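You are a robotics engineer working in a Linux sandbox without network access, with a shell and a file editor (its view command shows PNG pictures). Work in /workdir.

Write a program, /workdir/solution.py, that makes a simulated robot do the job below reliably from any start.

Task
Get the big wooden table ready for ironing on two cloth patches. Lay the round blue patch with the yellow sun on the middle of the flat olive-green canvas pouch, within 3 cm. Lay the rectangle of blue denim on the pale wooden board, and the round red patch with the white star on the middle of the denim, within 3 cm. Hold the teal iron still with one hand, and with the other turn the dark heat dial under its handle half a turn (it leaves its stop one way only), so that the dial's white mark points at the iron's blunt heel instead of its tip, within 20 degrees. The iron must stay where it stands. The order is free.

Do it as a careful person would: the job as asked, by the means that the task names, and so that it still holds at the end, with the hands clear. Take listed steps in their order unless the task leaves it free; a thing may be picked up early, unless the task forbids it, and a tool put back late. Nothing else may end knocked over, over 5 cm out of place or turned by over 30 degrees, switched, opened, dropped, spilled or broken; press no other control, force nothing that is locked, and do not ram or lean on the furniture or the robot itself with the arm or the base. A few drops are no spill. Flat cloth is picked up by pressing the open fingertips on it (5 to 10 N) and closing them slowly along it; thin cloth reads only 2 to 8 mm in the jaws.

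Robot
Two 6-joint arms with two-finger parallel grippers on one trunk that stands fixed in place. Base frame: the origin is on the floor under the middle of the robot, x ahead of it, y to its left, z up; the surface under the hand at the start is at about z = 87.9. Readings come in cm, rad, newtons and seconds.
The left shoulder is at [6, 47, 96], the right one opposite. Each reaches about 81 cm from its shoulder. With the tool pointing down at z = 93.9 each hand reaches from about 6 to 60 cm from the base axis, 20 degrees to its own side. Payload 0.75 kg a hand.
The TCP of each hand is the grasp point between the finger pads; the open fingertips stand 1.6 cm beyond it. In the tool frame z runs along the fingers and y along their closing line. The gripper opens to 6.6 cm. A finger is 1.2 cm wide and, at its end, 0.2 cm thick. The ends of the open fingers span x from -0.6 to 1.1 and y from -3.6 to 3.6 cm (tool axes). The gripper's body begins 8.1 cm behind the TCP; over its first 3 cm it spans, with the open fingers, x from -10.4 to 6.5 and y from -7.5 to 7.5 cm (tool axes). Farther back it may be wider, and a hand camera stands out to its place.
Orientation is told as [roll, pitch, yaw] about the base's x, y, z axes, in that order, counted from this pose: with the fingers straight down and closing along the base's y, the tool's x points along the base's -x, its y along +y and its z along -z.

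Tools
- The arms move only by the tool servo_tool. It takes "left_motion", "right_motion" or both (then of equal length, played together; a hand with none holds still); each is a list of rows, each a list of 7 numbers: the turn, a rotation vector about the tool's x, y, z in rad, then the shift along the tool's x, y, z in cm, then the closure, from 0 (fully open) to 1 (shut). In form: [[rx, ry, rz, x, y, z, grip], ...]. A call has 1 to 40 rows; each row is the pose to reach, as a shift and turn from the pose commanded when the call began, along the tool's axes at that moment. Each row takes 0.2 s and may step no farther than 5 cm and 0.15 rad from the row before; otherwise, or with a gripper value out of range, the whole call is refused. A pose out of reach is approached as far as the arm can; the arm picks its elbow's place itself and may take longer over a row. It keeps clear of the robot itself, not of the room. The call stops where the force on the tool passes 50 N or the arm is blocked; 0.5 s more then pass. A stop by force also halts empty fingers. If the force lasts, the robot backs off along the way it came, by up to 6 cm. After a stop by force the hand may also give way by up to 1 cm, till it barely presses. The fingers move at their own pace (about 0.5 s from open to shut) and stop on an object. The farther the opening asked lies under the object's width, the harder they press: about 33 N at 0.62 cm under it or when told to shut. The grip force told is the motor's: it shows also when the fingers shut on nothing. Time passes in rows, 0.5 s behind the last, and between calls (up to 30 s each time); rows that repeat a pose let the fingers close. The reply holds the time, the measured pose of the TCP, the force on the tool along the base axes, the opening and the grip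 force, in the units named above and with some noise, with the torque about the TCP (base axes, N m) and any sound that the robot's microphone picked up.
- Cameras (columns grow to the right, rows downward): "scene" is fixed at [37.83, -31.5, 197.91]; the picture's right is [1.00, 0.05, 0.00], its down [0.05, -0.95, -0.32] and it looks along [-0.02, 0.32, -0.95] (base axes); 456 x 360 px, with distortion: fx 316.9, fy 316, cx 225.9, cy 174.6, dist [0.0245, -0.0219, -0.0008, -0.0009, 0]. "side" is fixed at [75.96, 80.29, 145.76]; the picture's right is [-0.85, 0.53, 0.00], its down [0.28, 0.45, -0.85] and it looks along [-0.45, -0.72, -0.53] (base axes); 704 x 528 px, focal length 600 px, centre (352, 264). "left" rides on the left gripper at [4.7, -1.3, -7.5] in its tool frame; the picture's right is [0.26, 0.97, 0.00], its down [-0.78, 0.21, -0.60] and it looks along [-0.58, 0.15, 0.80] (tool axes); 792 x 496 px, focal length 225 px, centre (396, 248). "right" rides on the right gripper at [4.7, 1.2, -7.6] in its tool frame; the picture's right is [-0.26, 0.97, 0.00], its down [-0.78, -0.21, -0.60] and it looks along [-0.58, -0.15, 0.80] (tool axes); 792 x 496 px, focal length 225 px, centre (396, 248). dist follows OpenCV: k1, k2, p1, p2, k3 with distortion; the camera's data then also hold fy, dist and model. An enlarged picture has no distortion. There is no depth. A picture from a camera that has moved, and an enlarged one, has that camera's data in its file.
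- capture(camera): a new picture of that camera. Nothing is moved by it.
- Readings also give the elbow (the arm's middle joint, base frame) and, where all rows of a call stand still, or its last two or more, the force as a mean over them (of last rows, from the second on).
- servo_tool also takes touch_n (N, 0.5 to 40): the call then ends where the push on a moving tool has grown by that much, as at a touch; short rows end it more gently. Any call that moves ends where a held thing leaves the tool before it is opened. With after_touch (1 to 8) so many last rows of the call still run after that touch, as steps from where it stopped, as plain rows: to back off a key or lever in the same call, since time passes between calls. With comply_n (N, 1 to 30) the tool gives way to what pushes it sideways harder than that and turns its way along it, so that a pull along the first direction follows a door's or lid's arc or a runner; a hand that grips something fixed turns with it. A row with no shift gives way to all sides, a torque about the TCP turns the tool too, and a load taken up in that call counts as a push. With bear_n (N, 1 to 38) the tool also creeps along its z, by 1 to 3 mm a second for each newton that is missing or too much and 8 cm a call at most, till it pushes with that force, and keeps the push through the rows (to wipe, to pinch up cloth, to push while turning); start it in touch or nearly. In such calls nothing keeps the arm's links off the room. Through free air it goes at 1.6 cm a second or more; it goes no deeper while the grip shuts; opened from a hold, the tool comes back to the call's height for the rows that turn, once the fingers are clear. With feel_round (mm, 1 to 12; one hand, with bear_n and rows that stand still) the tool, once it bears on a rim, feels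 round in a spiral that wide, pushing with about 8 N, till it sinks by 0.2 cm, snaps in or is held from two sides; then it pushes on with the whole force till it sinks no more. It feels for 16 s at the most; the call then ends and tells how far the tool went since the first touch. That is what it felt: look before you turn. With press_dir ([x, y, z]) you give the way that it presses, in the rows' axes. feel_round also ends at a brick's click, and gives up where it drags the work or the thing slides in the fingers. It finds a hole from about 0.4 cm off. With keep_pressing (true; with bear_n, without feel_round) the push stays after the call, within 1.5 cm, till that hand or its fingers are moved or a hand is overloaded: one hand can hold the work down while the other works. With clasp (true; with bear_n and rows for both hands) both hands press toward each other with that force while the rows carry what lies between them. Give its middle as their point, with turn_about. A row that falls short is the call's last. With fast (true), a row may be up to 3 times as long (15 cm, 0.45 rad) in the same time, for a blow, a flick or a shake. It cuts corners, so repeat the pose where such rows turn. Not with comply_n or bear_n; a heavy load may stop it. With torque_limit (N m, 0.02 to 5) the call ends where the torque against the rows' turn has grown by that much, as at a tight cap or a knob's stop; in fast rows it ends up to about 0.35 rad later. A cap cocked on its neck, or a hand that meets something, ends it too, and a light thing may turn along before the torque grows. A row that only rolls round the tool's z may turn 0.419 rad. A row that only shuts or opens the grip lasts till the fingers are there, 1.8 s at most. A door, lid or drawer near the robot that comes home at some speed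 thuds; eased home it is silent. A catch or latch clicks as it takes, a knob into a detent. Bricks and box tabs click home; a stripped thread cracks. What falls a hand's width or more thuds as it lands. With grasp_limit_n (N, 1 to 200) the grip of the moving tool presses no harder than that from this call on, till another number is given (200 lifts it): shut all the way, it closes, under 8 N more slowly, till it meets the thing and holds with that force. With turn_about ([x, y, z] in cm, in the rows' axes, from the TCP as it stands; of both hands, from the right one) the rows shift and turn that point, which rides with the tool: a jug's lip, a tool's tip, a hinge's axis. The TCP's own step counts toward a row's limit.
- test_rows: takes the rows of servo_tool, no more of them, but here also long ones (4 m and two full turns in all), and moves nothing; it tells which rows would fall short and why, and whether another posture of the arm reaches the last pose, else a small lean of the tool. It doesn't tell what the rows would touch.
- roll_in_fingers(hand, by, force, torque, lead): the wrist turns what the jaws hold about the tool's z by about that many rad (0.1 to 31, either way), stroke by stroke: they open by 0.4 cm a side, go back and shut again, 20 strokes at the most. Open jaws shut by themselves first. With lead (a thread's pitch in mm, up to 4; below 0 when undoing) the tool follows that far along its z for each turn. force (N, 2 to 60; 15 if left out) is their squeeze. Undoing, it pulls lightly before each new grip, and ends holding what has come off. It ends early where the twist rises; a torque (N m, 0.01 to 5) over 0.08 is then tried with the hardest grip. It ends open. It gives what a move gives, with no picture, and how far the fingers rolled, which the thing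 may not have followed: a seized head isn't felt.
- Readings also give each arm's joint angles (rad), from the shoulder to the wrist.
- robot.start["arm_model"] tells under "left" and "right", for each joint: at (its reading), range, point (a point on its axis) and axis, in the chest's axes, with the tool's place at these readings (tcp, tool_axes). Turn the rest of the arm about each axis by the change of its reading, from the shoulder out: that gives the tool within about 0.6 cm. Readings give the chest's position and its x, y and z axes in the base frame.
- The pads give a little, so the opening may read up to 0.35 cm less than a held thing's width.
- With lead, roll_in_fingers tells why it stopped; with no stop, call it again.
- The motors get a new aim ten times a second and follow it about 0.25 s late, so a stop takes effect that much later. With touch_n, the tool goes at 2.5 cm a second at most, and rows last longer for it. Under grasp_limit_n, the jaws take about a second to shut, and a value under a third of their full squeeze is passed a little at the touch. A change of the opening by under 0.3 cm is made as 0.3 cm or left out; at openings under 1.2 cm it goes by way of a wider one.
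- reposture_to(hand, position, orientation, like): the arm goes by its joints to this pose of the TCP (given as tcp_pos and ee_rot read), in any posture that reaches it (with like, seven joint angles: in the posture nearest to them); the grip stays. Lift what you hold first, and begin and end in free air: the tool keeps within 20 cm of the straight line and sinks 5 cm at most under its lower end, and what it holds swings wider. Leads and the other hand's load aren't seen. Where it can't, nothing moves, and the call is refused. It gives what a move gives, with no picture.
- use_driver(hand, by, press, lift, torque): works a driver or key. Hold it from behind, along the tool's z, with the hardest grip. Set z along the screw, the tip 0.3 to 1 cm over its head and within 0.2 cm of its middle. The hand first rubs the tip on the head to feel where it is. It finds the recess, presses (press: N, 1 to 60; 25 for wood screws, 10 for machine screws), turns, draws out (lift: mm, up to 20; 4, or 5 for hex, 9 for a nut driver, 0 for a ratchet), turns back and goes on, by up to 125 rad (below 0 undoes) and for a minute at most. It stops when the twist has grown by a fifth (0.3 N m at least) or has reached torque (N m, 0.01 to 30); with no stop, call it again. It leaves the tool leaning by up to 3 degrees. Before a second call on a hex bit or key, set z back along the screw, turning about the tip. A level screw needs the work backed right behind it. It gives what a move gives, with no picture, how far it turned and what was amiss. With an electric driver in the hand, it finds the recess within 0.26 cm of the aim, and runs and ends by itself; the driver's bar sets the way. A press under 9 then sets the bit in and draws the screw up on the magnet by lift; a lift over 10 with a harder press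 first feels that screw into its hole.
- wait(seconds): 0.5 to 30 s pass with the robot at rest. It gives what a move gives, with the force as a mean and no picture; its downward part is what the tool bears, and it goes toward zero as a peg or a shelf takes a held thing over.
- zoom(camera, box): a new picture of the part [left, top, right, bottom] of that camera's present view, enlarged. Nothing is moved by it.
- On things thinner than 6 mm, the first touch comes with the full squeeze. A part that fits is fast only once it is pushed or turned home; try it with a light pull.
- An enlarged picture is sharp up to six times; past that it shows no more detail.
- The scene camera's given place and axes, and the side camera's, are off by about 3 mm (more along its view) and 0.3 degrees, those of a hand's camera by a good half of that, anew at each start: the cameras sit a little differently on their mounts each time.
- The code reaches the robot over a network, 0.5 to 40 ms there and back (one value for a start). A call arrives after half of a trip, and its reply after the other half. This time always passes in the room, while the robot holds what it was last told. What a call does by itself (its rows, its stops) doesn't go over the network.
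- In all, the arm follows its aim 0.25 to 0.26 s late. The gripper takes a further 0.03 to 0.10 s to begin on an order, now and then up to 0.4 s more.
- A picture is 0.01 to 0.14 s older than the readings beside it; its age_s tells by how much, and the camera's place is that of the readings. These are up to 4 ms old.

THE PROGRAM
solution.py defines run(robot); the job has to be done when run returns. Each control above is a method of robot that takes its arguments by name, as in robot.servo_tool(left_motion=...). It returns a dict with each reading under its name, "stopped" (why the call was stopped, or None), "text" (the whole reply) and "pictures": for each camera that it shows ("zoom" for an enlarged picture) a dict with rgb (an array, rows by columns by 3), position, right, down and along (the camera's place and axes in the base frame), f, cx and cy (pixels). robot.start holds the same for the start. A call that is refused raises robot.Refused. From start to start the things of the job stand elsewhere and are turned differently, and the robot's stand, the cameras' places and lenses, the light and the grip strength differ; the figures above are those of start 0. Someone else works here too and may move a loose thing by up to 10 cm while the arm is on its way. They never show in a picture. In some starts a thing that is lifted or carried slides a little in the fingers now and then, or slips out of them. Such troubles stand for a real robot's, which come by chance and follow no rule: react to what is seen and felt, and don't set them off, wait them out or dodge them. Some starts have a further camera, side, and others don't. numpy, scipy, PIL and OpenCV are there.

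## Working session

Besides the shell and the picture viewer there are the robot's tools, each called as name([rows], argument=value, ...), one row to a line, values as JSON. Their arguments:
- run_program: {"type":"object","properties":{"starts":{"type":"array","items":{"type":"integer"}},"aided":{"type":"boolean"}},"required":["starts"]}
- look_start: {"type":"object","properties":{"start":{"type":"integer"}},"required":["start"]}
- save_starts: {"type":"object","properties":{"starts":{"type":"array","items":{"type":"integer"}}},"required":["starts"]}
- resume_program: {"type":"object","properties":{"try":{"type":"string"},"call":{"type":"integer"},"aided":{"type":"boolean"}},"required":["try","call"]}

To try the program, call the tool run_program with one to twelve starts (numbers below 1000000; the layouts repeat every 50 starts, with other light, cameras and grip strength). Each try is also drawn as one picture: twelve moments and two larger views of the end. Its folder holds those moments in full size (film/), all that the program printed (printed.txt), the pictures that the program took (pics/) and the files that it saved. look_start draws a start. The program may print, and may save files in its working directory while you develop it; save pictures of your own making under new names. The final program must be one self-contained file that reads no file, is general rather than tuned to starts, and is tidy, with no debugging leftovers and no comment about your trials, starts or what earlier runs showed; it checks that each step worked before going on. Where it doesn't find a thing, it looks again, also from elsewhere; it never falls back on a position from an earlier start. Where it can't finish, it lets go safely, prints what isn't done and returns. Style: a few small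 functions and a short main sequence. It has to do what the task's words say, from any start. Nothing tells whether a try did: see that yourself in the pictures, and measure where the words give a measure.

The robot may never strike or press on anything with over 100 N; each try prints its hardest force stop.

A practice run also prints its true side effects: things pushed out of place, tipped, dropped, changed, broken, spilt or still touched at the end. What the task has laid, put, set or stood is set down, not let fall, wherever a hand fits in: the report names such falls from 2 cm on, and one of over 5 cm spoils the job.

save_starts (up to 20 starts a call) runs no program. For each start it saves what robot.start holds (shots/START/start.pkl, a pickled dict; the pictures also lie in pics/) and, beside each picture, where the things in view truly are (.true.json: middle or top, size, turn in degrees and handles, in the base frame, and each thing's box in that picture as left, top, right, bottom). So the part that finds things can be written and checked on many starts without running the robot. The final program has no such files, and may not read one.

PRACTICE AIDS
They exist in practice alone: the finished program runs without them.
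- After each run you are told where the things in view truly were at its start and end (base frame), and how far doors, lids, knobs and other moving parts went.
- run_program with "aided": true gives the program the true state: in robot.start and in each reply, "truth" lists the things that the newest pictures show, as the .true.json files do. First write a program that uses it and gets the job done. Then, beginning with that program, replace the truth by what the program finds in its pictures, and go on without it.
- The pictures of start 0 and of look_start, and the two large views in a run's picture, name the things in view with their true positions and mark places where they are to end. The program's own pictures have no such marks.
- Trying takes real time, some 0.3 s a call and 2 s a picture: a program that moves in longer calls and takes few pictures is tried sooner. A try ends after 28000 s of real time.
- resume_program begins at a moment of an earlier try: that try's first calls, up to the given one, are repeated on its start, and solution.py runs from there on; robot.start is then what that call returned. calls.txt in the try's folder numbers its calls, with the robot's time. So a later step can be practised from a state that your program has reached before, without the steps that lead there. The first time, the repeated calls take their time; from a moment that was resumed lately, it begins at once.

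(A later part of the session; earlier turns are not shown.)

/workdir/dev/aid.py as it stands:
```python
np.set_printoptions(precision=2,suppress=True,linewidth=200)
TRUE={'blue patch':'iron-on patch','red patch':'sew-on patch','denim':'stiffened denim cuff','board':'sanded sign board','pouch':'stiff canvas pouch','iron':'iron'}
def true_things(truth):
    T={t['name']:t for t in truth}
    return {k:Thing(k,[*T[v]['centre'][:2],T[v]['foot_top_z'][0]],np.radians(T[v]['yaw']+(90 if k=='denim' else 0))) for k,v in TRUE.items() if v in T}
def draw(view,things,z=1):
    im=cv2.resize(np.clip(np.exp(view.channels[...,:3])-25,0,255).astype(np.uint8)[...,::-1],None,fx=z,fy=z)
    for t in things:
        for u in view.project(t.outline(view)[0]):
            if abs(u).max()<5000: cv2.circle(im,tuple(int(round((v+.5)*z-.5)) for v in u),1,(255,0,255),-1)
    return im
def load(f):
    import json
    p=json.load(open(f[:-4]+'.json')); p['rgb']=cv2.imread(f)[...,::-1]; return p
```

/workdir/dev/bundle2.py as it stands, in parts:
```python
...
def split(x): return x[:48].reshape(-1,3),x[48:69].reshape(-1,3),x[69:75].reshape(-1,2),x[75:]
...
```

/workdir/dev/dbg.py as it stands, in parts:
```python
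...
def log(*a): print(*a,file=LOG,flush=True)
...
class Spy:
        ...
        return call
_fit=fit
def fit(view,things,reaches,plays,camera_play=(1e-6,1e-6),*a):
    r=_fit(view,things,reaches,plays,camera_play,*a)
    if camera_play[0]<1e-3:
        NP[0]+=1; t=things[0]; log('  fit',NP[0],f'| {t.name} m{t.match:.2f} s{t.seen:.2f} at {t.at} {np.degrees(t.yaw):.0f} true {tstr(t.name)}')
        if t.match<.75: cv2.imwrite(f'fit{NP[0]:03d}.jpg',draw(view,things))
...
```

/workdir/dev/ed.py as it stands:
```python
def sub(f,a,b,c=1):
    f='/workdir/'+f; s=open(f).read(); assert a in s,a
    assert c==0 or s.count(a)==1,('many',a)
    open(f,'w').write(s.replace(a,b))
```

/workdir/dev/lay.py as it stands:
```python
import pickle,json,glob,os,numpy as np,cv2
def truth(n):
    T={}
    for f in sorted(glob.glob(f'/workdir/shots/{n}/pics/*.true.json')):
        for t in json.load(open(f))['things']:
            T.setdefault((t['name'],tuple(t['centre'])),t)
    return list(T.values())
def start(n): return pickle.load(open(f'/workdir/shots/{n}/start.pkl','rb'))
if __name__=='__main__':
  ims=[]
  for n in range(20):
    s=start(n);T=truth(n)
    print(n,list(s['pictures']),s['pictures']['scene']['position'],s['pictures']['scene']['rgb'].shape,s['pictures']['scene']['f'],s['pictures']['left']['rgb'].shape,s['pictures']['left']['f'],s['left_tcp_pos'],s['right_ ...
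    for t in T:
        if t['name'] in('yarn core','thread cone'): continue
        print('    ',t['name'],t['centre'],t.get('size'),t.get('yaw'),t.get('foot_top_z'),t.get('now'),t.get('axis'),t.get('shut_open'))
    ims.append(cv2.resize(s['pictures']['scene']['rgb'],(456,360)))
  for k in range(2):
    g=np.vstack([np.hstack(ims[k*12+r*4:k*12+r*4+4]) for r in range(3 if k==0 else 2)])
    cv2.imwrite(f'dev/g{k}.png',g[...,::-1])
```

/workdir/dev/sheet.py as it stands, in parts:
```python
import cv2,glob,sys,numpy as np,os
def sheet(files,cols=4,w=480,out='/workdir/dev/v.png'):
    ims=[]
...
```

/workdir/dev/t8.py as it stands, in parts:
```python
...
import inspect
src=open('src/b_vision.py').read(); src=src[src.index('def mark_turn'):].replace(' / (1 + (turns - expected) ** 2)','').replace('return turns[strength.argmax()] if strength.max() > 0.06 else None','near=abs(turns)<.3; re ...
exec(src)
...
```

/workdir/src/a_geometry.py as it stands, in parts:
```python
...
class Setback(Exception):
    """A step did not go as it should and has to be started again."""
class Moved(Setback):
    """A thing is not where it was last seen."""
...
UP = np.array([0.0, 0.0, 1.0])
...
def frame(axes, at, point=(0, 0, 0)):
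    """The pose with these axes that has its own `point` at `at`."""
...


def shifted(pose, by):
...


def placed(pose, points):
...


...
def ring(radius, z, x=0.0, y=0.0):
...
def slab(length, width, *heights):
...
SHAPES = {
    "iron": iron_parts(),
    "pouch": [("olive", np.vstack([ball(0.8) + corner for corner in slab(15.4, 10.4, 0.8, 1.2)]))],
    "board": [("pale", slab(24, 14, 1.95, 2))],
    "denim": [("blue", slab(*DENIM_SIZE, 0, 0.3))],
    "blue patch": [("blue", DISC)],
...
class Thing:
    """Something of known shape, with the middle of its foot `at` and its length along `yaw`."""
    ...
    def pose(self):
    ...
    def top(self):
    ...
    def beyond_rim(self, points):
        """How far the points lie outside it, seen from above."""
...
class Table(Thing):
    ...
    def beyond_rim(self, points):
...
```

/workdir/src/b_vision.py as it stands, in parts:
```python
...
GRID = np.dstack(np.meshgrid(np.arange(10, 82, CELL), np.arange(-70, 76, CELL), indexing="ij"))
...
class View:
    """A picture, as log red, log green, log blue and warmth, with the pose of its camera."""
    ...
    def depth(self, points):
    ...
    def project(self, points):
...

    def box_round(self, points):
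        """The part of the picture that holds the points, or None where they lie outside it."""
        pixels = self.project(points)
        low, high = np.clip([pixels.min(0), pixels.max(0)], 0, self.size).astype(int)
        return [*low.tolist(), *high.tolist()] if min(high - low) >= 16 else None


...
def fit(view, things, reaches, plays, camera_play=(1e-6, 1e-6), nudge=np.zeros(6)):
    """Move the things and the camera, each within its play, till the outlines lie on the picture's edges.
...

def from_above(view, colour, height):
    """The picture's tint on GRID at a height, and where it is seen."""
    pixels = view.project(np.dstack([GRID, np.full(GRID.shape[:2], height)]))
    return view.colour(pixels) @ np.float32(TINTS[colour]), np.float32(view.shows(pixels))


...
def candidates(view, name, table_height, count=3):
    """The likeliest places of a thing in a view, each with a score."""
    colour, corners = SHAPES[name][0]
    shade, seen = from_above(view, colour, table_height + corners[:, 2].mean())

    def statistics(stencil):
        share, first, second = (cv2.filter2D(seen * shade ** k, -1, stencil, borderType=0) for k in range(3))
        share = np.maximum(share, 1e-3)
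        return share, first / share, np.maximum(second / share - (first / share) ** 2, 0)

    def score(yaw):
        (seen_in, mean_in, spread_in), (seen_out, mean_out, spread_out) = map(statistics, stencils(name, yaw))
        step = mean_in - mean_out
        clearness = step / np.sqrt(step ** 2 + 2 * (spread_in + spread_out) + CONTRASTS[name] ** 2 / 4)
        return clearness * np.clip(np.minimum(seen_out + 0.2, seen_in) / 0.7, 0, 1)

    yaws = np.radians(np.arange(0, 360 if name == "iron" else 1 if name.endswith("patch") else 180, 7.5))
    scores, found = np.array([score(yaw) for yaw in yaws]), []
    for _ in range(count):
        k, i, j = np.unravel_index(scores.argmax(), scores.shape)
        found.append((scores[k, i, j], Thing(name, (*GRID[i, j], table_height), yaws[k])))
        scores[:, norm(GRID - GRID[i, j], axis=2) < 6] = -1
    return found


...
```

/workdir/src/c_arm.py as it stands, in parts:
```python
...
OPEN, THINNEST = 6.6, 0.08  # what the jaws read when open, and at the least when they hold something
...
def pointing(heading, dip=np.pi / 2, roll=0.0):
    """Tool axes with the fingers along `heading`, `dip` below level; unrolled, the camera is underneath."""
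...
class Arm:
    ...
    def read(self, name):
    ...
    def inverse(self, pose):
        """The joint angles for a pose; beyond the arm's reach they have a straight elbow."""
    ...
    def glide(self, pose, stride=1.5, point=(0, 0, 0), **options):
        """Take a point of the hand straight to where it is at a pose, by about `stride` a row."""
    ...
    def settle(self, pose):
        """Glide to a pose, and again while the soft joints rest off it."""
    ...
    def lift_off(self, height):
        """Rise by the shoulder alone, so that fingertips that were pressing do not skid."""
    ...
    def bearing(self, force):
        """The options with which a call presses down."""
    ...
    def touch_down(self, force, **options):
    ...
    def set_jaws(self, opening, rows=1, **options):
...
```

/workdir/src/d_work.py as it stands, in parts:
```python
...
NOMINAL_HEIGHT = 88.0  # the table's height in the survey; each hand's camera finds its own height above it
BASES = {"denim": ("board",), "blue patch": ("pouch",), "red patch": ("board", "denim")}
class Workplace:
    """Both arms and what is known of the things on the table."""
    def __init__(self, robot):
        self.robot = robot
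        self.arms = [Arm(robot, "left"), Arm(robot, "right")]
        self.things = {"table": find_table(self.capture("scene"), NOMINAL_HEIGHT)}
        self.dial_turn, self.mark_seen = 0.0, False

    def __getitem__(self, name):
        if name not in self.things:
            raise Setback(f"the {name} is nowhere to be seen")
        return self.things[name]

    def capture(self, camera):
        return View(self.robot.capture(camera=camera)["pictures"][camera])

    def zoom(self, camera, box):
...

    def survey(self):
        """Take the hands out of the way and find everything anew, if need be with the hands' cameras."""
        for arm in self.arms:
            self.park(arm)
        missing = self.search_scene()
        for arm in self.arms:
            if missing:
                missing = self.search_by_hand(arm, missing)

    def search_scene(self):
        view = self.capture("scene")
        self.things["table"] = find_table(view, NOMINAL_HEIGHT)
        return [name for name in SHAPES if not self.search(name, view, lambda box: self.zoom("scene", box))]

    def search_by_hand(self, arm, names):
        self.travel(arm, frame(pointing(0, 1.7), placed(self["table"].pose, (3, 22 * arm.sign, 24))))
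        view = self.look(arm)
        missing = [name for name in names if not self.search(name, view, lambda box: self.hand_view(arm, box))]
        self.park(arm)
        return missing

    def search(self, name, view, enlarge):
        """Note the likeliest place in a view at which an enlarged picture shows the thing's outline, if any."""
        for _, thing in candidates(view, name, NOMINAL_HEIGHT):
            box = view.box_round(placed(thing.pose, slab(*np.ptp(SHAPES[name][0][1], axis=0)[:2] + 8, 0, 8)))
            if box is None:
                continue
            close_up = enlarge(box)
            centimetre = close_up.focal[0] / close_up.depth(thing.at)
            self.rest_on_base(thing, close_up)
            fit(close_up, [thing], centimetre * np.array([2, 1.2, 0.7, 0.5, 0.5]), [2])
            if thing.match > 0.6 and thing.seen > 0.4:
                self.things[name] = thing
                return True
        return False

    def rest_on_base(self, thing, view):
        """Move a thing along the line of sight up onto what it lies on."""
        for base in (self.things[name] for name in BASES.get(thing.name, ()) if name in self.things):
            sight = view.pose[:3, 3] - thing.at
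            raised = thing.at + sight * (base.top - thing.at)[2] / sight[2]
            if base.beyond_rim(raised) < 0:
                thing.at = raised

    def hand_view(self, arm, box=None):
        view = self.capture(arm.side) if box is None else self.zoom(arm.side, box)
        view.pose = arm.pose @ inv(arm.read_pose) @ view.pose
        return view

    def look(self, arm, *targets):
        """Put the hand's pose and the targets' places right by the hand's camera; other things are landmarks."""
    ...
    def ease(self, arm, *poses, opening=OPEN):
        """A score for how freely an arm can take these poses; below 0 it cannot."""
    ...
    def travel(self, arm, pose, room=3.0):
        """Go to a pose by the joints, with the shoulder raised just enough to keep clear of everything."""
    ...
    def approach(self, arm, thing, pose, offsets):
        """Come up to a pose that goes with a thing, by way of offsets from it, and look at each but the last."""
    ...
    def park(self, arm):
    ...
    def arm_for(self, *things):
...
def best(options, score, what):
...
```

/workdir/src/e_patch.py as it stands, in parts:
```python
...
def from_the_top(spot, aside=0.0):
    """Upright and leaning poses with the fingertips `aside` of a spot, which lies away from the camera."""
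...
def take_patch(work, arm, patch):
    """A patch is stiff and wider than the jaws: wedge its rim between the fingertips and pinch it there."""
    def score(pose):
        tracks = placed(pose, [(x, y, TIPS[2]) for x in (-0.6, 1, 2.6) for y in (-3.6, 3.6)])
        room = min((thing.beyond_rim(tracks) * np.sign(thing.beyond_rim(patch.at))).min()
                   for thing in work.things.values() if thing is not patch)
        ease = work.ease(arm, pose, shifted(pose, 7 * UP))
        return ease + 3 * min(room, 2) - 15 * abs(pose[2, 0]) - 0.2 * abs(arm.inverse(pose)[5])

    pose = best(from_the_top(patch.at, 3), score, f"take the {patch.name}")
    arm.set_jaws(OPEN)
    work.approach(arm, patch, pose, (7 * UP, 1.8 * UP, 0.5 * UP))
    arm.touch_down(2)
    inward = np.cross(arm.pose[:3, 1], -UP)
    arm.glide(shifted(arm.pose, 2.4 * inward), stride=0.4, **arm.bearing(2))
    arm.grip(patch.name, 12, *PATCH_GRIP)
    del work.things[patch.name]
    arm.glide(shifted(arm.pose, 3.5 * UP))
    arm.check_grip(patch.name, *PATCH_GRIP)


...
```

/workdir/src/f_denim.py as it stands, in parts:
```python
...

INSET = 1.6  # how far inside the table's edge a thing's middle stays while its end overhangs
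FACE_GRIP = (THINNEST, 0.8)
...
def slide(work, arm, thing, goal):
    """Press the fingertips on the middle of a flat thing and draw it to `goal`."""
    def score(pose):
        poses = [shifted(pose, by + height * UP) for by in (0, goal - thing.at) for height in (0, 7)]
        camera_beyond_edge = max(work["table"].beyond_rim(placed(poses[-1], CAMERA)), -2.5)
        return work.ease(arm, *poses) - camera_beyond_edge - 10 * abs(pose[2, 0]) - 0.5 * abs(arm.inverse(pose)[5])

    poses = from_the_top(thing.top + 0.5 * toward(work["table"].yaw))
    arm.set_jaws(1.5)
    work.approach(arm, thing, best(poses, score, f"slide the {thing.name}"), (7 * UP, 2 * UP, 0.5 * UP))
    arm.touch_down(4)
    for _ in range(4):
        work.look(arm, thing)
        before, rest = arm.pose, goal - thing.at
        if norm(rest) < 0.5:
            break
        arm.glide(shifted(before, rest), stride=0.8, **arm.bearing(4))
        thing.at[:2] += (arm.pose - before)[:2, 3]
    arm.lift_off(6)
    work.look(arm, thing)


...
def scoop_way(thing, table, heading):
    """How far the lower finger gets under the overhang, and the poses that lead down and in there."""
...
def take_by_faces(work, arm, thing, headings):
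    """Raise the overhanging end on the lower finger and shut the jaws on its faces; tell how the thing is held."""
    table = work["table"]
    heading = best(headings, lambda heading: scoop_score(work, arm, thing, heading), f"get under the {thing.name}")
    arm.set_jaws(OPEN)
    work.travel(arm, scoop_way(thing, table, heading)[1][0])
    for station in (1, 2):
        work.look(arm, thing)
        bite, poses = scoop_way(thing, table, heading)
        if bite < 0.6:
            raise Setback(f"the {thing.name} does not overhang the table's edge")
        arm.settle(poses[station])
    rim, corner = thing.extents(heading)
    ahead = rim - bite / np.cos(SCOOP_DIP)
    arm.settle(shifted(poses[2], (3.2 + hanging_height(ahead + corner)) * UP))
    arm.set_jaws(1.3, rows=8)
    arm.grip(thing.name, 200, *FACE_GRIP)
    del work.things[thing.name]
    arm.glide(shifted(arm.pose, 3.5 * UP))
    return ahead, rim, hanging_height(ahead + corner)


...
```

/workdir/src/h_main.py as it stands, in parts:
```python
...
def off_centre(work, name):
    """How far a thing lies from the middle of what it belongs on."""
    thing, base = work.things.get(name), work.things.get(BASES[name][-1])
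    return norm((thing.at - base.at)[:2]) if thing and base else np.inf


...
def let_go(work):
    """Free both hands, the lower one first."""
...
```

View /workdir/dev/v.png

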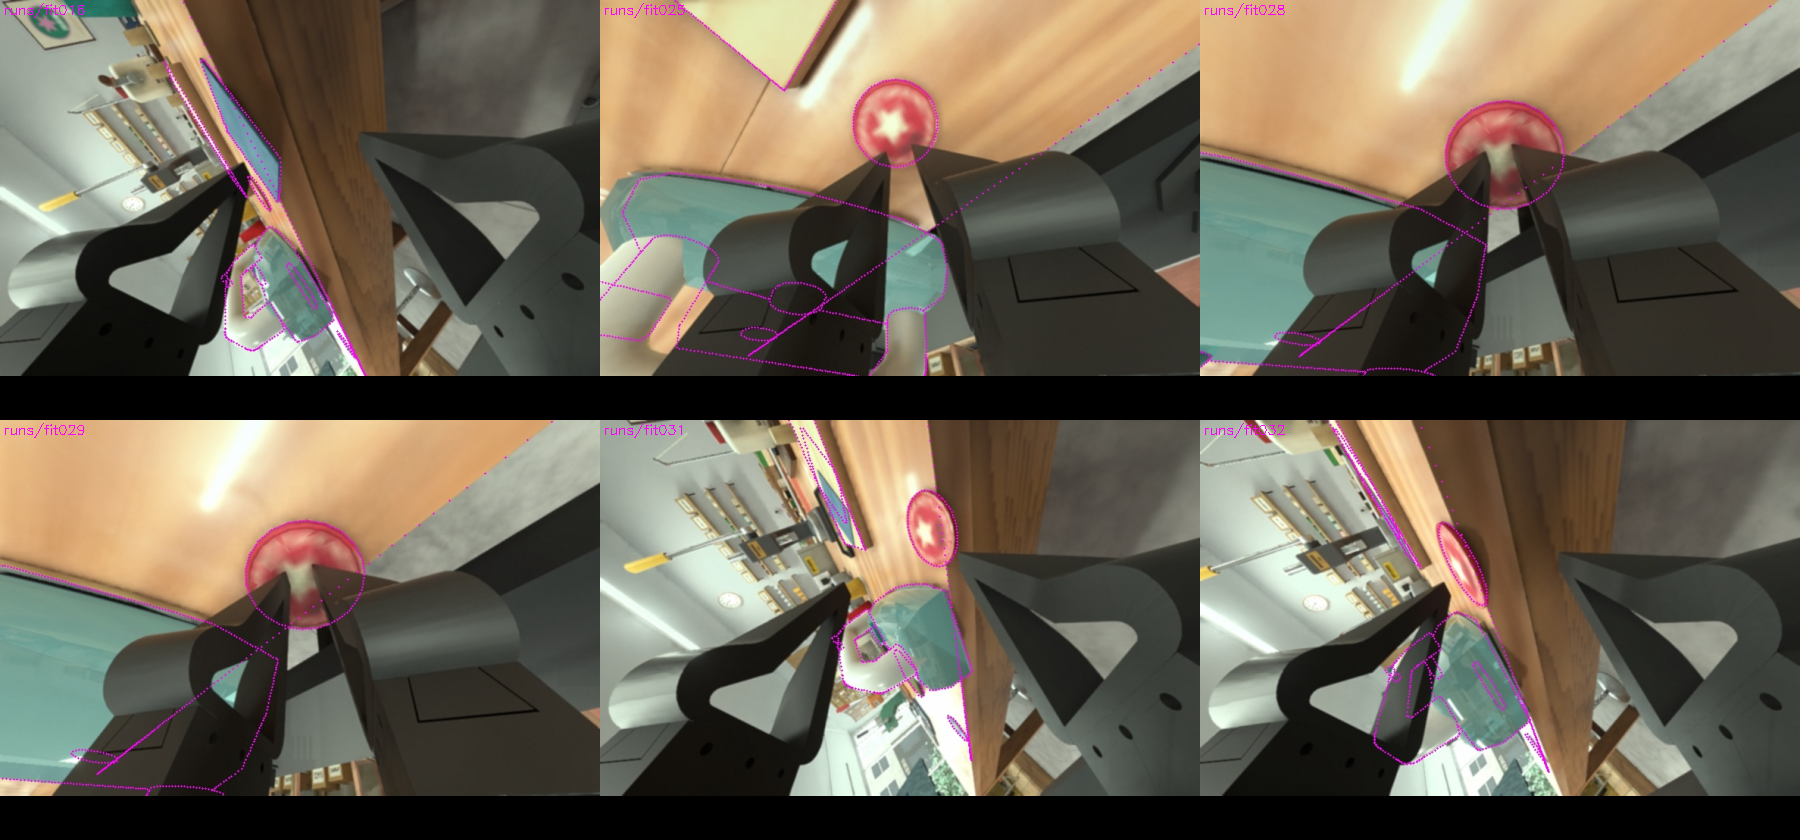

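```bash
cd /workdir && cat dev/ed.py dev/lib.py; grep -l -e "blue patch m0.[123].* at \[4" runs/0[23]*/log.txt; grep -h -e "fit [0-9]* | blue patch m0.[0-4]" runs/026_start3/log.txt | head -5; grep -e "fit [0-9]* | pouch m0.[0-7]" -e "fit [0-9]* | denim m0.49" runs/0[23]*/log.txt | head -5
```

```text
def sub(f,a,b,c=1):
    f='/workdir/'+f; s=open(f).read(); assert a in s,a
    assert c==0 or s.count(a)==1,('many',a)
    open(f,'w').write(s.replace(a,b))
import sys,glob,pickle,json,time,os; sys.path.insert(0,'/workdir/dev')
from lay import truth,start; from sheet import sheet
for f in sorted(glob.glob('/workdir/src/[a-z]_*.py')): exec(compile(open(f).read(),f,'exec'))
exec(open('/workdir/dev/aid.py').read())
  fit 83 | blue patch m0.30 s0.87 at [58.3  34.32 90.  ] 0 true [59.3, 34.6, 89.2] yaw 36.0 tilt 0 
  fit 84 | blue patch m0.20 s0.79 at [ 70.26 -62.22  88.  ] 1 true [59.3, 34.6, 89.2] yaw 36.0 tilt 0 
  fit 85 | blue patch m0.33 s0.65 at [76.47 18.92 88.  ] -1 true [59.3, 34.6, 89.2] yaw 36.0 tilt 0 
  fit 104 | blue patch m0.29 s0.60 at [ 70.19 -62.    88.  ] -2 true [59.3, 34.6, 89.2] yaw 36.0 tilt 0 
  fit 105 | blue patch m0.33 s0.64 at [76.48 18.91 88.  ] 1 true [59.3, 34.6, 89.2] yaw 36.0 tilt 0 
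runs/020_start17/log.txt:  fit 4 | pouch m0.78 s1.00 at [54.54 34.24 88.  ] 85 d0.1 true [54.4, 33.5, 90.0] yaw -95.0 tilt 0 
runs/022_start10/log.txt:  fit 4 | pouch m0.67 s1.00 at [57.38 34.35 88.  ] 75 d0.2 true [57.4, 33.7, 89.7] yaw -105.0 tilt 0 
runs/023_start10/log.txt:  fit 4 | pouch m0.67 s1.00 at [57.38 34.35 88.  ] 75 true [57.4, 33.7, 89.7] yaw -105.0 tilt 0 
runs/026_start3/log.txt:  fit 123 | denim m0.49 s0.58 at [ 39.63 -23.3   90.  ] 6 true [40.0, -21.6, 95.4] yaw -102.0 tilt 33 
runs/038_start3/log.txt:  fit 45 | denim m0.49 s0.74 at [77.96 16.16 88.  ] 84 true [56.6, -32.1, 89.2] yaw -67.0 tilt 0 
```

```bash
cd /workdir && python3 dev/sheet.py 3 500 runs/026_start3/fit083.jpg runs/023_start10/fit004.jpg $(grep -e "fit [0-9]* | red patch m0.6" runs/026_start3/log.txt | head -1 | awk '{printf "runs/026_start3/fit%03d.jpg",$2}'); grep -e "fit [0-9]* | red patch m0.6" runs/0[23]*/log.txt | head -3;  grep -e "fit [0-9]* | blue patch" runs/026_start{0,16,27}/log.txt | awk '{print $1,$7,$8,$10,$11,$12}' | uniq | head -20
```

```text
runs/026_start0/log.txt:  fit 131 | red patch m0.63 s1.00 at [63.7   1.45 88.  ] -1 true [23.3, -9.8, 2.9] yaw 72.0 tilt 121 
runs/026_start0/log.txt:  fit 140 | red patch m0.64 s1.00 at [63.71  1.44 88.  ] -1 true [23.3, -9.8, 2.9] yaw 72.0 tilt 121 
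runs/026_start0/log.txt: m0.99 s0.68 [37.91 28.49 88.
runs/026_start0/log.txt: m0.99 s0.66 [37.91 28.49 88.
runs/026_start0/log.txt: m0.97 s0.68 [36.33 28.94 88.
runs/026_start0/log.txt: m1.00 s0.72 [47.95 42.14 90.
runs/026_start0/log.txt: m0.97 s0.73 [47.95 42.14 90.
runs/026_start0/log.txt: m0.99 s0.75 [47.95 42.13 90.
runs/026_start0/log.txt: m0.99 s0.72 [47.95 42.14 90.
runs/026_start0/log.txt: m0.99 s0.75 [47.95 42.13 90.
runs/026_start0/log.txt: m0.99 s0.74 [47.95 42.13 90.
runs/026_start0/log.txt: m0.97 s0.74 [47.95 42.13 90.
runs/026_start0/log.txt: m0.97 s0.74 [47.95 42.14 90.
runs/026_start16/log.txt: m0.94 s1.00 [36.55 37.46 88.
runs/026_start16/log.txt: m1.00 s0.82 [59.63 36.88 90.
runs/026_start16/log.txt: m1.00 s0.83 [59.63 36.88 90.
runs/026_start16/log.txt: m1.00 s0.81 [59.63 36.88 90.
runs/026_start16/log.txt: m1.00 s0.82 [59.63 36.88 90.
runs/026_start16/log.txt: m1.00 s0.81 [59.63 36.88 90.
runs/026_start16/log.txt: m1.00 s0.82 [59.63 36.88 90.
runs/026_start16/log.txt: m1.00 s0.79 [59.63 36.88 90.
runs/026_start16/log.txt: m1.00 s0.81 [59.63 36.88 90.
```

View /workdir/dev/v.png

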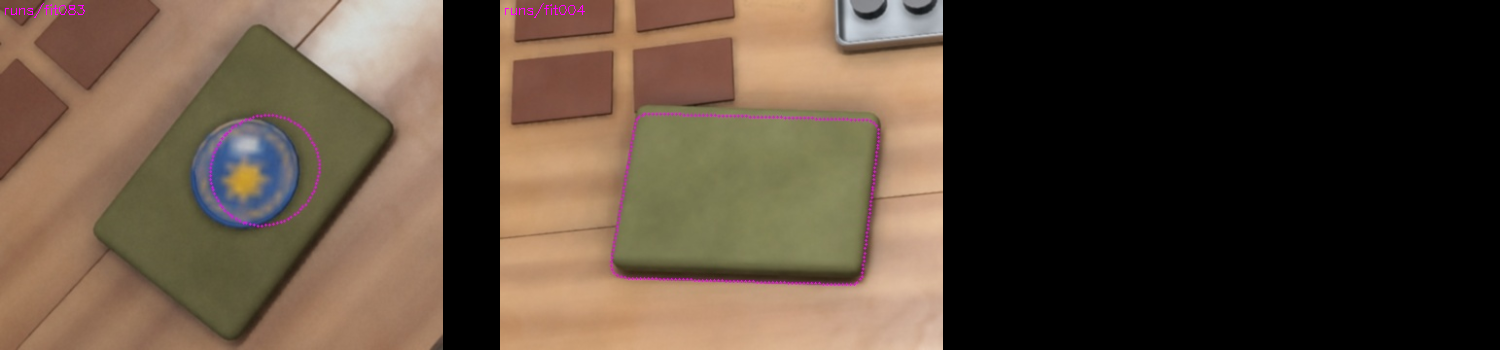

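```bash
cd /workdir && cat dev/lay.py | head -8; ls shots | wc -l; cat > dev/t12.py <<'E'
exec(open('/workdir/dev/lib.py').read())
R={}
for s in sorted(int(d) for d in os.listdir('/workdir/shots')):
    st=start(s); v=View(st['pictures']['scene']); T=true_things(truth(s).values() if isinstance(truth(s),dict) else truth(s))
    for n in SHAPES:
        for sc,t in candidates(v,n,88.):
            R.setdefault((n,bool(norm((t.at-T[n].at)[:2])<3)),[]).append(sc)
for k,v in sorted(R.items()): print(k,len(v),np.percentile(v,[0,10,50,90,100]).round(2))
E
python3 dev/t12.py
```

```text
import pickle,json,glob,os,numpy as np,cv2
def truth(n):
    T={}
    for f in sorted(glob.glob(f'/workdir/shots/{n}/pics/*.true.json')):
        for t in json.load(open(f))['things']:
            T.setdefault((t['name'],tuple(t['centre'])),t)
    return list(T.values())
def start(n): return pickle.load(open(f'/workdir/shots/{n}/start.pkl','rb'))
30
('blue patch', False) 60 [0.53 0.56 0.6  0.71 0.75]
('blue patch', True) 30 [0.73 0.82 0.86 0.87 0.88]
('board', False) 60 [0.46 0.48 0.53 0.58 0.62]
('board', True) 30 [0.64 0.75 0.83 0.87 0.88]
('denim', False) 60 [0.49 0.53 0.62 0.68 0.75]
('denim', True) 30 [0.79 0.83 0.87 0.89 0.9 ]
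('iron', False) 61 [0.51 0.53 0.58 0.65 0.7 ]
('iron', True) 29 [0.51 0.65 0.7  0.74 0.75]
('pouch', False) 60 [0.44 0.48 0.59 0.75 0.84]
('pouch', True) 30 [0.71 0.81 0.85 0.87 0.9 ]
('red patch', False) 60 [0.43 0.47 0.59 0.71 0.72]
('red patch', True) 30 [0.72 0.8  0.83 0.85 0.86]
```

```bash
cd /workdir && python3 - <<'E'
import sys; sys.path.insert(0,'dev')
from ed import sub
sub('src/b_vision.py','''    def box_round(self, points):''','''    def without(self, things):
        """The same view, in which what these things cover counts as hidden."""
        view = copy.copy(self)
        view.black = self.black.copy()
        for thing in things:
            pixels = self.project(placed(thing.pose, SHAPES[thing.name][0][1]))
            cv2.fillConvexPoly(view.black, cv2.convexHull(np.int32(pixels.round())), 1)
        return view

    def box_round(self, points):''')
sub('src/b_vision.py','''def from_above(view''','''def fit_close_up(view, thing):
    """A copy of the thing, from the best of fits that begin at its place and round it."""
    reaches = view.focal[0] / view.depth(thing.at) * np.array([1.5, 1, 0.7, 0.55, 0.55])
    copies = [Thing(thing.name, thing.at + by, thing.yaw) for by in (0, *ring(1.2, 0)[::4])]
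    return max(copies, key=lambda found: fit(view, [found], reaches, [2]))


def from_above(view''')
sub('src/b_vision.py','''"""The likeliest places of a thing in a view, each with a score."""''','''"""The likeliest places of a thing in a view."""''')
sub('src/b_vision.py','''found.append((scores[k, i, j], Thing(name, (*GRID[i, j], table_height), yaws[k])))''','''found.append(Thing(name, (*GRID[i, j], table_height), yaws[k]))''')
E
cat > dev/t13.py <<'E'
exec(open('/workdir/dev/lib.py').read())
R={}; done=set()
for run in sorted(glob.glob('/workdir/runs/0[23]*'))[::-1]:
    fs=sorted(glob.glob(run+'/pics/*.png'))
    for i,f in enumerate(fs[:-1]):
        if not(f.endswith('scene.png') and 'zoom' in fs[i+1] and os.path.exists(f[:-4]+'.true.json')): continue
        T=true_things(json.load(open(f[:-4]+'.true.json'))['things'])
        key=(run.split('_')[1],*[tuple(np.round(t.at/3)) for t in T.values()])
        if key in done: continue
        done.add(key); v=View(load(f)); Z=[]
        for g in fs[i+1:]:
            if 'zoom' not in g: break
            Z.append((g,View(load(g))))
        for n in T:
            for t in candidates(v,n,88.):
                g,z=min(Z,key=lambda z:norm(z[1].project(t.at+4*UP)/z[1].size-.5))
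                if norm(z.project(t.at+4*UP)/z.size-.5)>.08: continue
                s=v.pose[:3,3]-t.at; k=(run.split('_')[1],n,*np.round(t.at/2))
                if k in done: continue
                done.add(k)
                if norm((t.at-T[n].at)[:2])<4 and n in BASES and T[n].at[2]>T['iron'].at[2]+1: t.at=t.at+s*2/s[2]
                u=fit_close_up(z,t); ok=bool(norm((u.at-T[n].at)[:2])<3)
                R.setdefault((n,ok),[]).append(u.match if u.seen>.4 else 0)
                if ok!=(u.match>(.8 if ok else .62) and u.seen>.4): print(g[14:],n,ok,round(u.match,2),round(u.seen,2),u.at.round(1),T[n].at)
for k,v in sorted(R.items()): print(k,len(v),np.percentile(v,[0,10,50,90,100]).round(2))
E
time python3 dev/t13.py
```

```text
real	0m0.332s
user	0m0.476s
sys	0m0.038s
```

```bash
cd /workdir && ls runs/038_start0/pics | head -30; cat runs/038_start0/pics/008*.json | head -30; ls runs/026_start3/pics | grep -c png
```

```text
000_left.json
000_left.png
000_right.json
000_right.png
000_scene.json
000_scene.png
000_side.json
000_side.png
001_scene.json
001_scene.png
007_scene.json
007_scene.png
008_zoom.json
008_zoom.png
009_zoom.json
009_zoom.png
010_zoom.json
010_zoom.png
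011_zoom.json
011_zoom.png
012_zoom.json
012_zoom.png
013_zoom.json
013_zoom.png
019_right.json
019_right.png
021_right.json
021_right.png
025_right.json
025_right.png
{"position": [37.83, -31.5, 197.91], "right": [0.9988, 0.0488, 0.0], "down": [0.0462, -0.9464, -0.3195], "along": [-0.0156, 0.3192, -0.9476], "f": 1302.4, "cx": 135.0, "cy": 268.4, "age_s": 0.065}606
```

```bash
cd /workdir && python3 - <<'E'
s=open('dev/t13.py').read()
a=s.index("    fs=sorted"); b=s.index("        key=")
s=s[:a]+'''    if not os.path.exists(run+'/log.txt'): continue
    import re; S=[]
    for l in open(run+'/log.txt'):
        if re.search(r'fit \\d+ \\| table',l): S.append({})
        m=re.search(r'fit \\d+ \\| ([a-z ]+) m.* true \\[([^\\]]*)\\]',l)
        if m and S: S[-1][m[1]]=Thing(m[1],np.array(m[2].split(','),float)-(0,0,7.5*(m[1]=='iron')),0)
    fs=sorted(glob.glob(run+'/pics/*.png'),key=lambda f:int(os.path.basename(f).split('_')[0]))
    sc=[i for i,f in enumerate(fs) if f.endswith('scene.png')][1:]
    if len(sc)!=len(S): continue
    for i,T in zip(sc,S):
        f=fs[i]
        if 'iron' not in T: continue
'''+s[b:]
open('dev/t13.py','w').write(s)
E
time python3 dev/t13.py
```

```text
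('blue patch', True) 6 [0.83 0.88 0.96 1.   1.  ]
('board', True) 6 [0.88 0.93 1.   1.   1.  ]
('denim', False) 5 [0.   0.07 0.44 0.55 0.56]
('denim', True) 11 [0.91 0.99 1.   1.   1.  ]
('iron', False) 1 [0.21 0.21 0.21 0.21 0.21]
('iron', True) 6 [0.82 0.82 0.91 0.96 0.96]
('pouch', True) 6 [0.85 0.9  0.97 1.   1.  ]
('red patch', True) 10 [0.91 0.94 0.98 1.   1.  ]
real	0m43.780s
user	0m43.651s
sys	0m0.192s
```

```bash
cd /workdir && python3 - <<'E'
import sys; sys.path.insert(0,'dev')
from ed import sub
s=open('src/d_work.py').read()
a=s.index("    def survey(self):"); b=s.index("    def rest_on_base")
s=s[:a]+'''    def survey(self):
        """Take the hands out of the way and find everything anew, if need be with the hands' cameras."""
        for arm in self.arms:
            self.park(arm)
        self.search_scene()
        for arm in self.arms:
            if self.missing:
                self.travel(arm, frame(pointing(0, 1.7), placed(self["table"].pose, (3, 22 * arm.sign, 24))))
                self.search(self.look(arm), lambda box: self.hand_view(arm, box))
                self.park(arm)

    def search_scene(self):
        self.missing = list(SHAPES)
        self.search(self.capture("scene"), lambda box: self.zoom("scene", box))

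    def search(self, view, enlarge):
        """Look for the missing things, twice over, since one may only show when it is known what lies on it."""
        for _ in range(2):
            self.missing = [name for name in self.missing if not self.find(name, view, enlarge)]

    def find(self, name, view, enlarge):
        """Note the likeliest place in a view at which an enlarged picture shows the thing's outline, if any."""
        covers = [thing for thing in self.things.values() if name in BASES.get(thing.name, ())]
        guesses = [self.rested(guess, view) for guess in candidates(view.without(covers), name, NOMINAL_HEIGHT)]
        for guess in filter(None, (self.things.get(name), *guesses)):
            box = view.box_round(placed(guess.pose, slab(*np.ptp(SHAPES[name][0][1], axis=0)[:2] + 8, 0, 8)))
            thing = box and fit_close_up(enlarge(box), guess)
            if thing and thing.match > 0.7 and thing.seen > 0.4:
                self.things[name] = self.rested(thing, view)
                return True
        return False

    def rested(self, thing, view):
        """A copy of the thing, moved along the line of sight onto what it lies on."""
        def at_height(height):
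            return thing.at + sight * (height - thing.at[2]) / sight[2]

        sight = view.pose[:3, 3] - thing.at
        bases = [self.things[name] for name in BASES.get(thing.name, ()) if name in self.things]
        heights = [base.top[2] for base in bases if base.beyond_rim(at_height(base.top[2])) < 0]
        return Thing(thing.name, at_height(max(heights, default=NOMINAL_HEIGHT)), thing.yaw)

'''+s[s.index("    def hand_view"):]
open('src/d_work.py','w').write(s)
sub('src/d_work.py','''        self.dial_turn, self.mark_seen = 0.0, False
''','''        self.missing = list(SHAPES)
        self.dial_turn, self.mark_seen = 0.0, False
''')
sub('src/d_work.py','if name not in self.things:','if name in self.missing:')
sub('src/h_main.py','''    thing, base = work.things.get(name), work.things.get(BASES[name][-1])
    return norm((thing.at - base.at)[:2]) if thing and base else np.inf''','''    base = BASES[name][-1]
    return np.inf if {name, base} & set(work.missing) else norm((work[name].at - work[base].at)[:2])''')
sub('src/d_work.py','''    def capture(self, camera):''','''    def __delitem__(self, name):
        del self.things[name]
        self.missing.append(name)

    def capture(self, camera):''')
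sub('src/e_patch.py','del work.things[patch.name]','del work[patch.name]')
sub('src/f_denim.py','del work.things[thing.name]','del work[thing.name]')
sub('src/f_denim.py','''    arm.set_jaws(OPEN)
    work.travel(arm, scoop_way(thing, table, heading)[1][0])
    for station in (1, 2):
        work.look(arm, thing)
        bite, poses = scoop_way(thing, table, heading)
        if bite < 0.6:
            raise Setback(f"the {thing.name} does not overhang the table's edge")
        arm.settle(poses[station])
''','''    bite, poses = scoop_way(thing, table, heading)
    place = thing.at
    arm.set_jaws(OPEN)
    work.travel(arm, poses[0])
    for pose in poses[1:]:
        work.look(arm, thing)
        if norm(thing.at - place) > 1.5:
            raise Moved(f"the {thing.name} has been moved at the table's edge")
        arm.settle(shifted(pose, thing.at - place))
''')
sub('src/f_denim.py','shifted(poses[2], (3.2','shifted(poses[2], thing.at - place + (3.2')
sub('src/f_denim.py','INSET = 1.6','INSET = 1.5')
sub('src/f_denim.py','if norm(rest) < 0.5','if norm(rest) < 0.4')
sub('dev/dbg.py','''_fit=fit
def fit(view,things,reaches,plays,camera_play=(1e-6,1e-6),*a):
    r=_fit(view,things,reaches,plays,camera_play,*a)
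    if camera_play[0]<1e-3:
        NP[0]+=1; t=things[0]; log''','''_fit=fit_close_up
def fit_close_up(view,thing):
    r=_fit(view,thing); things=[r]
    if 1:
        NP[0]+=1; t=things[0]; log''')
E
cat > dev/m10.py <<'E'
# nudge experiment: slide whatever lies on a base, with light forces
def run(robot):
    robot=Spy(robot); work=Workplace(robot); let_go(work); work.survey()
    def tr(): return {k:np.array(TR[TRUE[k]]['centre'][:2]) for k in ('red patch','denim','board','blue patch','pouch')}
    for name in BASES:
        if name=='denim' and off_centre(work,'red patch')<3: continue
        if off_centre(work,name)>3: continue
        thing=work[name]; base=work[BASES[name][-1]]; arm=work.arm_for(thing)
        arm.set_jaws(1.5)
        sc=lambda p: work.ease(arm,p,shifted(p,7*UP),shifted(p,(3,0,0)))-10*abs(p[2,0])-.5*abs(arm.inverse(p)[5])
        work.approach(arm,thing,best(from_the_top(thing.top),sc,'x'),(7*UP,2*UP,.5*UP))
        for force,bear in ((1,0),(1,1),(2,2)):
            for d in ((0,2.5,0),(0,-2.5,0),(-2.5,0,0),(2.5,0,0)):
                arm.touch_down(force); robot.capture(camera='scene'); a=tr(); p=arm.pose
                arm.glide(shifted(arm.pose,d),stride=.5,**(arm.bearing(bear) if bear else {}))
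                robot.capture(camera='scene'); b=tr()
                print(name,force,bear,'hand',(arm.pose-p)[:3,3].round(1),*[f'{k[:3]} {(b[k]-a[k]).round(1)}' for k in a if norm(b[k]-a[k])>.15])
        arm.lift_off(6); work.park(arm)
E
dev/mk m10; grep -n SURVEY runs/026_start{0,16}/log.txt | head -12; for s in 0 16; do awk '/SURVEY/{print last, $0} /^[0-9]/{last=$1}' runs/026_start$s/log.txt | head -7; done; tail -3 runs/038_start3/calls.txt | cut -c1-100;  awk '/SURVEY/{print last, $0} /put_by/{last=$1}' runs/038_start3/log.txt
```

```text
1187 solution.py
runs/026_start0/log.txt:14:SURVEY denim 21.8 blue patch 16.6 red patch 29.6 dial 0 False
runs/026_start0/log.txt:187:SURVEY denim 21.8 blue patch 16.6 red patch 29.6 dial 178 True
runs/026_start0/log.txt:215:SURVEY denim 21.8 blue patch 17.3 red patch 29.6 dial 178 True
runs/026_start0/log.txt:251:SURVEY denim 21.8 blue patch 0.3 red patch 29.6 dial 178 True
runs/026_start0/log.txt:313:SURVEY denim 0.3 blue patch 0.3 red patch 20.2 dial 178 True
runs/026_start0/log.txt:347:SURVEY denim 0.3 blue patch 0.3 red patch 19.3 dial 178 True
runs/026_start0/log.txt:381:SURVEY denim 0.3 blue patch 0.3 red patch 19.7 dial 178 True
runs/026_start0/log.txt:413:SURVEY denim 0.3 blue patch 0.3 red patch 21.2 dial 178 True
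runs/026_start0/log.txt:445:SURVEY denim 0.3 blue patch 0.3 red patch 22.6 dial 178 True
runs/026_start0/log.txt:481:SURVEY denim 0.3 blue patch 0.3 red patch 31.4 dial 178 True
runs/026_start0/log.txt:492:SURVEY denim 0.3 blue patch 0.3 red patch 31.4 dial 178 True
runs/026_start16/log.txt:14:SURVEY denim 20.0 blue patch 22.6 red patch 12.1 dial 0 False
3 SURVEY denim 21.8 blue patch 16.6 red patch 29.6 dial 0 False
124 SURVEY denim 21.8 blue patch 16.6 red patch 29.6 dial 178 True
144 SURVEY denim 21.8 blue patch 17.3 red patch 29.6 dial 178 True
169 SURVEY denim 21.8 blue patch 0.3 red patch 29.6 dial 178 True
212 SURVEY denim 0.3 blue patch 0.3 red patch 20.2 dial 178 True
236 SURVEY denim 0.3 blue patch 0.3 red patch 19.3 dial 178 True
260 SURVEY denim 0.3 blue patch 0.3 red patch 19.7 dial 178 True
3 SURVEY denim 20.0 blue patch 22.6 red patch 12.1 dial 0 False
105 SURVEY denim 20.0 blue patch 22.6 red patch 12.1 dial 180 True
135 SURVEY denim 20.0 blue patch 0.5 red patch 12.1 dial 180 True
176 SURVEY denim 3.8 blue patch 0.5 red patch 14.0 dial 180 True
240 SURVEY denim 4.2 blue patch 0.5 red patch 13.9 dial 180 True
305 SURVEY denim 0.3 blue patch 0.5 red patch 9.1 dial 180 True
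336 SURVEY denim 0.3 blue patch 0.5 red patch 9.1 dial 180 True
161 257.1 s zoom
162 265.9 s servo_tool
163 267.2 s servo_tool
 SURVEY denim 14.6 blue patch 15.0 red patch 14.0 dial 0 False
 SURVEY denim 0.6 blue patch 15.0 red patch 17.3 dial 0 False
 SURVEY denim 0.5 blue patch 15.0 red patch 0.8 dial 0 False
```

resume_program(try="038_start0", call=127, aided=true)

```text
start 0: the program ran to its end; ended at 273 s after 68 calls; force stops 0; side effects: none; picture: runs/039_start0/film.png
truly, at the start (base frame, cm): iron-on patch middle [38.1, 28.9, 88.1], turned -131.0 degrees; stiff canvas pouch middle [48.2, 42.4, 88.9], turned -15.0 degrees; stiffened denim cuff middle [27.9, -36.7, 88.1], turned 171.0 degrees; sanded sign board middle [45.9, -24.2, 88.9], turned -96.0 degrees; sew-on patch middle [33.8, -7.6, 88.1], turned 72.0 degrees; iron middle [44.6, 13.6, 95.5], turned 172.0 degrees; iron heat dial middle [43.1, 13.8, 95.8], turned to 0.0 degrees (shut 0.0, open 270.0); yarn core middle [57.6, -47.5, 90.4], turned -96.0 degrees; thread cone middle [58.9, -54.7, 93.7], turned -146.0 degrees; yarn core middle [58.2, -41.5, 90.4], turned -96.0 degrees; yarn core middle [58.8, -35.6, 90.4], turned -96.0 degrees; thread cone middle [64.5, 10.1, 93.7], turned 108.0 degrees
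truly, at the end (base frame, cm): iron-on patch middle [38.1, 28.9, 88.1], turned -131.0 degrees; stiff canvas pouch middle [48.2, 42.4, 88.9], turned -15.0 degrees; stiffened denim cuff middle [39.8, -26.7, 90.1], turned -152.0 degrees; sanded sign board middle [44.2, -24.3, 88.9], turned -100.0 degrees; sew-on patch middle [39.4, -26.4, 90.4], turned 12.0 degrees; iron middle [44.6, 13.6, 95.5], turned 172.0 degrees; iron heat dial middle [43.1, 13.8, 95.8], turned to 0.0 degrees (shut 0.0, open 270.0); thread cone middle [58.9, -54.7, 93.7], turned -146.0 degrees
truly, parts that move: iron heat dial turns from 0 (shut) to 270 (open) degrees: 0 at the start, 0 to 0 on the way, 0 at the end
red patch 1 0 hand [0.1 2.5 0.1] red [0.1 0.3] den [0.1 0.2]
red patch 1 0 hand [-0.2 -2.4 -0. ] red [ 0.  -1.8] den [-0.1 -1.8]
red patch 1 0 hand [-2.5 -0.  -0.1] red [-2.4 -0.1] den [-2.5 -0.1]
red patch 1 0 hand [ 2.6 -0.1  0.3]
red patch 1 1 hand [0.2 2.1 0. ] red [0.1 2.1] den [0.  2.2]
red patch 1 1 hand [-0.3 -1.8  0. ] red [-0.2 -2.1] den [-0.1 -2. ]
red patch 1 1 hand [-2.4 -0.4 -0. ] red [-2.4 -0.1] den [-2.5 -0.2]
red patch 1 1 hand [2.2 0.1 0.1]
red patch 2 2 hand [0.3 1.7 0. ] red [0.5 1.5] den [0.4 1.6] boa [0.4 1.5]
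red patch 2 2 hand [-0.6 -1.1  0. ] red [-0.6 -1. ] den [-0.6 -1. ] boa [-0.6 -1. ]
red patch 2 2 hand [-2.  -0.8 -0. ] red [-2.  -0.4] den [-2.  -0.4] boa [-1.8 -0.7]
red patch 2 2 hand [ 2.   0.2 -0. ] red [0.4 0.1] den [0.4 0. ] boa [0.3 0.1]
```

resume_program(try="026_start0", call=212, aided=true)

```text
start 0: the program ran to its end; ended at 568 s after 120 calls; force stops 0; side effects: none; picture: runs/040_start0/film.png
truly, at the start (base frame, cm): iron-on patch middle [38.1, 28.9, 88.1], turned -131.0 degrees; stiff canvas pouch middle [48.2, 42.4, 88.9], turned -15.0 degrees; stiffened denim cuff middle [27.9, -36.7, 88.1], turned 171.0 degrees; sanded sign board middle [45.9, -24.2, 88.9], turned -96.0 degrees; sew-on patch middle [33.8, -7.6, 88.1], turned 72.0 degrees; iron middle [44.6, 13.6, 95.5], turned 172.0 degrees; iron heat dial middle [43.1, 13.8, 95.8], turned to 0.0 degrees (shut 0.0, open 270.0); yarn core middle [57.6, -47.5, 90.4], turned -96.0 degrees; thread cone middle [58.9, -54.7, 93.7], turned -146.0 degrees; yarn core middle [58.2, -41.5, 90.4], turned -96.0 degrees; yarn core middle [58.8, -35.6, 90.4], turned -96.0 degrees; thread cone middle [64.5, 10.1, 93.7], turned 108.0 degrees
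truly, at the end (base frame, cm): iron-on patch middle [44.9, 43.3, 90.1], turned -101.0 degrees; stiff canvas pouch middle [46.1, 43.2, 88.9], turned -14.0 degrees; stiffened denim cuff middle [43.2, -26.6, 90.1], turned -168.0 degrees; sanded sign board middle [45.9, -24.2, 88.9], turned -96.0 degrees; sew-on patch middle [33.8, -7.6, 88.1], turned 72.0 degrees; iron middle [44.7, 13.8, 95.5], turned 171.0 degrees; iron heat dial middle [43.2, 14.0, 95.8], turned to 179.8 degrees (shut 0.0, open 270.0); thread cone middle [58.9, -54.7, 93.7], turned -146.0 degrees
truly, parts that move: iron heat dial turns from 0 (shut) to 270 (open) degrees: 0 at the start, 0 to 179.8 on the way, 179.8 at the end; yarn winder crank turns from 0 (shut) to 360 (open) degrees: 0 at the start, 0 to 0 on the way, 0 at the end; yarn winder spindle turns from 0 (shut) to 360 (open) degrees: 0 at the start, 0 to 0 on the way, 0 at the end
denim 1 0 hand [ 0.1  2.4 -0. ]
denim 1 0 hand [-0.3 -2.3  0. ] den [-0.2 -2.2]
denim 1 0 hand [-2.3 -0.  -0. ] den [-0.7 -0.1]
denim 1 0 hand [ 2.5  0.2 -0. ] den [2.2 0.3]
denim 1 1 hand [ 0.6  1.8 -0. ] den [0.5 1.8]
denim 1 1 hand [-0.6 -1.5  0. ] den [-0.6 -1.4]
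denim 1 1 hand [-2.  -0.7 -0. ] den [-2.  -0.7]
denim 1 1 hand [ 2.2  0.1 -0.1]
denim 2 2 hand [ 0.4  1.8 -0. ] den [0.4 1.8]
denim 2 2 hand [-0.5 -1.2 -0.1] den [-0.5 -1.2]
denim 2 2 hand [-2.1 -0.8  0.1] den [-2.1 -0.8]
denim 2 2 hand [2.1 0.3 0. ] den [0.8 0. ]
blue patch 1 0 hand [-0.1  2.5 -0.3]
blue patch 1 0 hand [ 0.1 -2.3 -0. ] blu [ 0.1 -0.3]
blue patch 1 0 hand [-2.4  0.1  0.1] blu [-1.2  0.1] pou [-0.5  0. ]
blue patch 1 0 hand [2.5 0.1 0.1]
blue patch 1 1 hand [-0.1  2.1  0. ] blu [0.  1.1] pou [0.  0.6]
blue patch 1 1 hand [-0.  -2.2 -0. ] blu [ 0.  -0.6]
blue patch 1 1 hand [-2.3  0.  -0.1] blu [-1.7  0.1] pou [-1.  0.]
blue patch 1 1 hand [ 2.3 -0.1  0.1]
blue patch 2 2 hand [-0.1  2.2  0. ] blu [-0.1  1. ] pou [0.  0.6]
blue patch 2 2 hand [ 0.  -2.1 -0. ] blu [ 0.  -0.5] pou [ 0.1 -0.2]
blue patch 2 2 hand [-2.3  0.1 -0. ] blu [-1.8  0. ] pou [-1.3  0. ]
blue patch 2 2 hand [ 2.3 -0.1 -0. ] blu [ 1.1 -0.1] pou [0.7 0. ]
```

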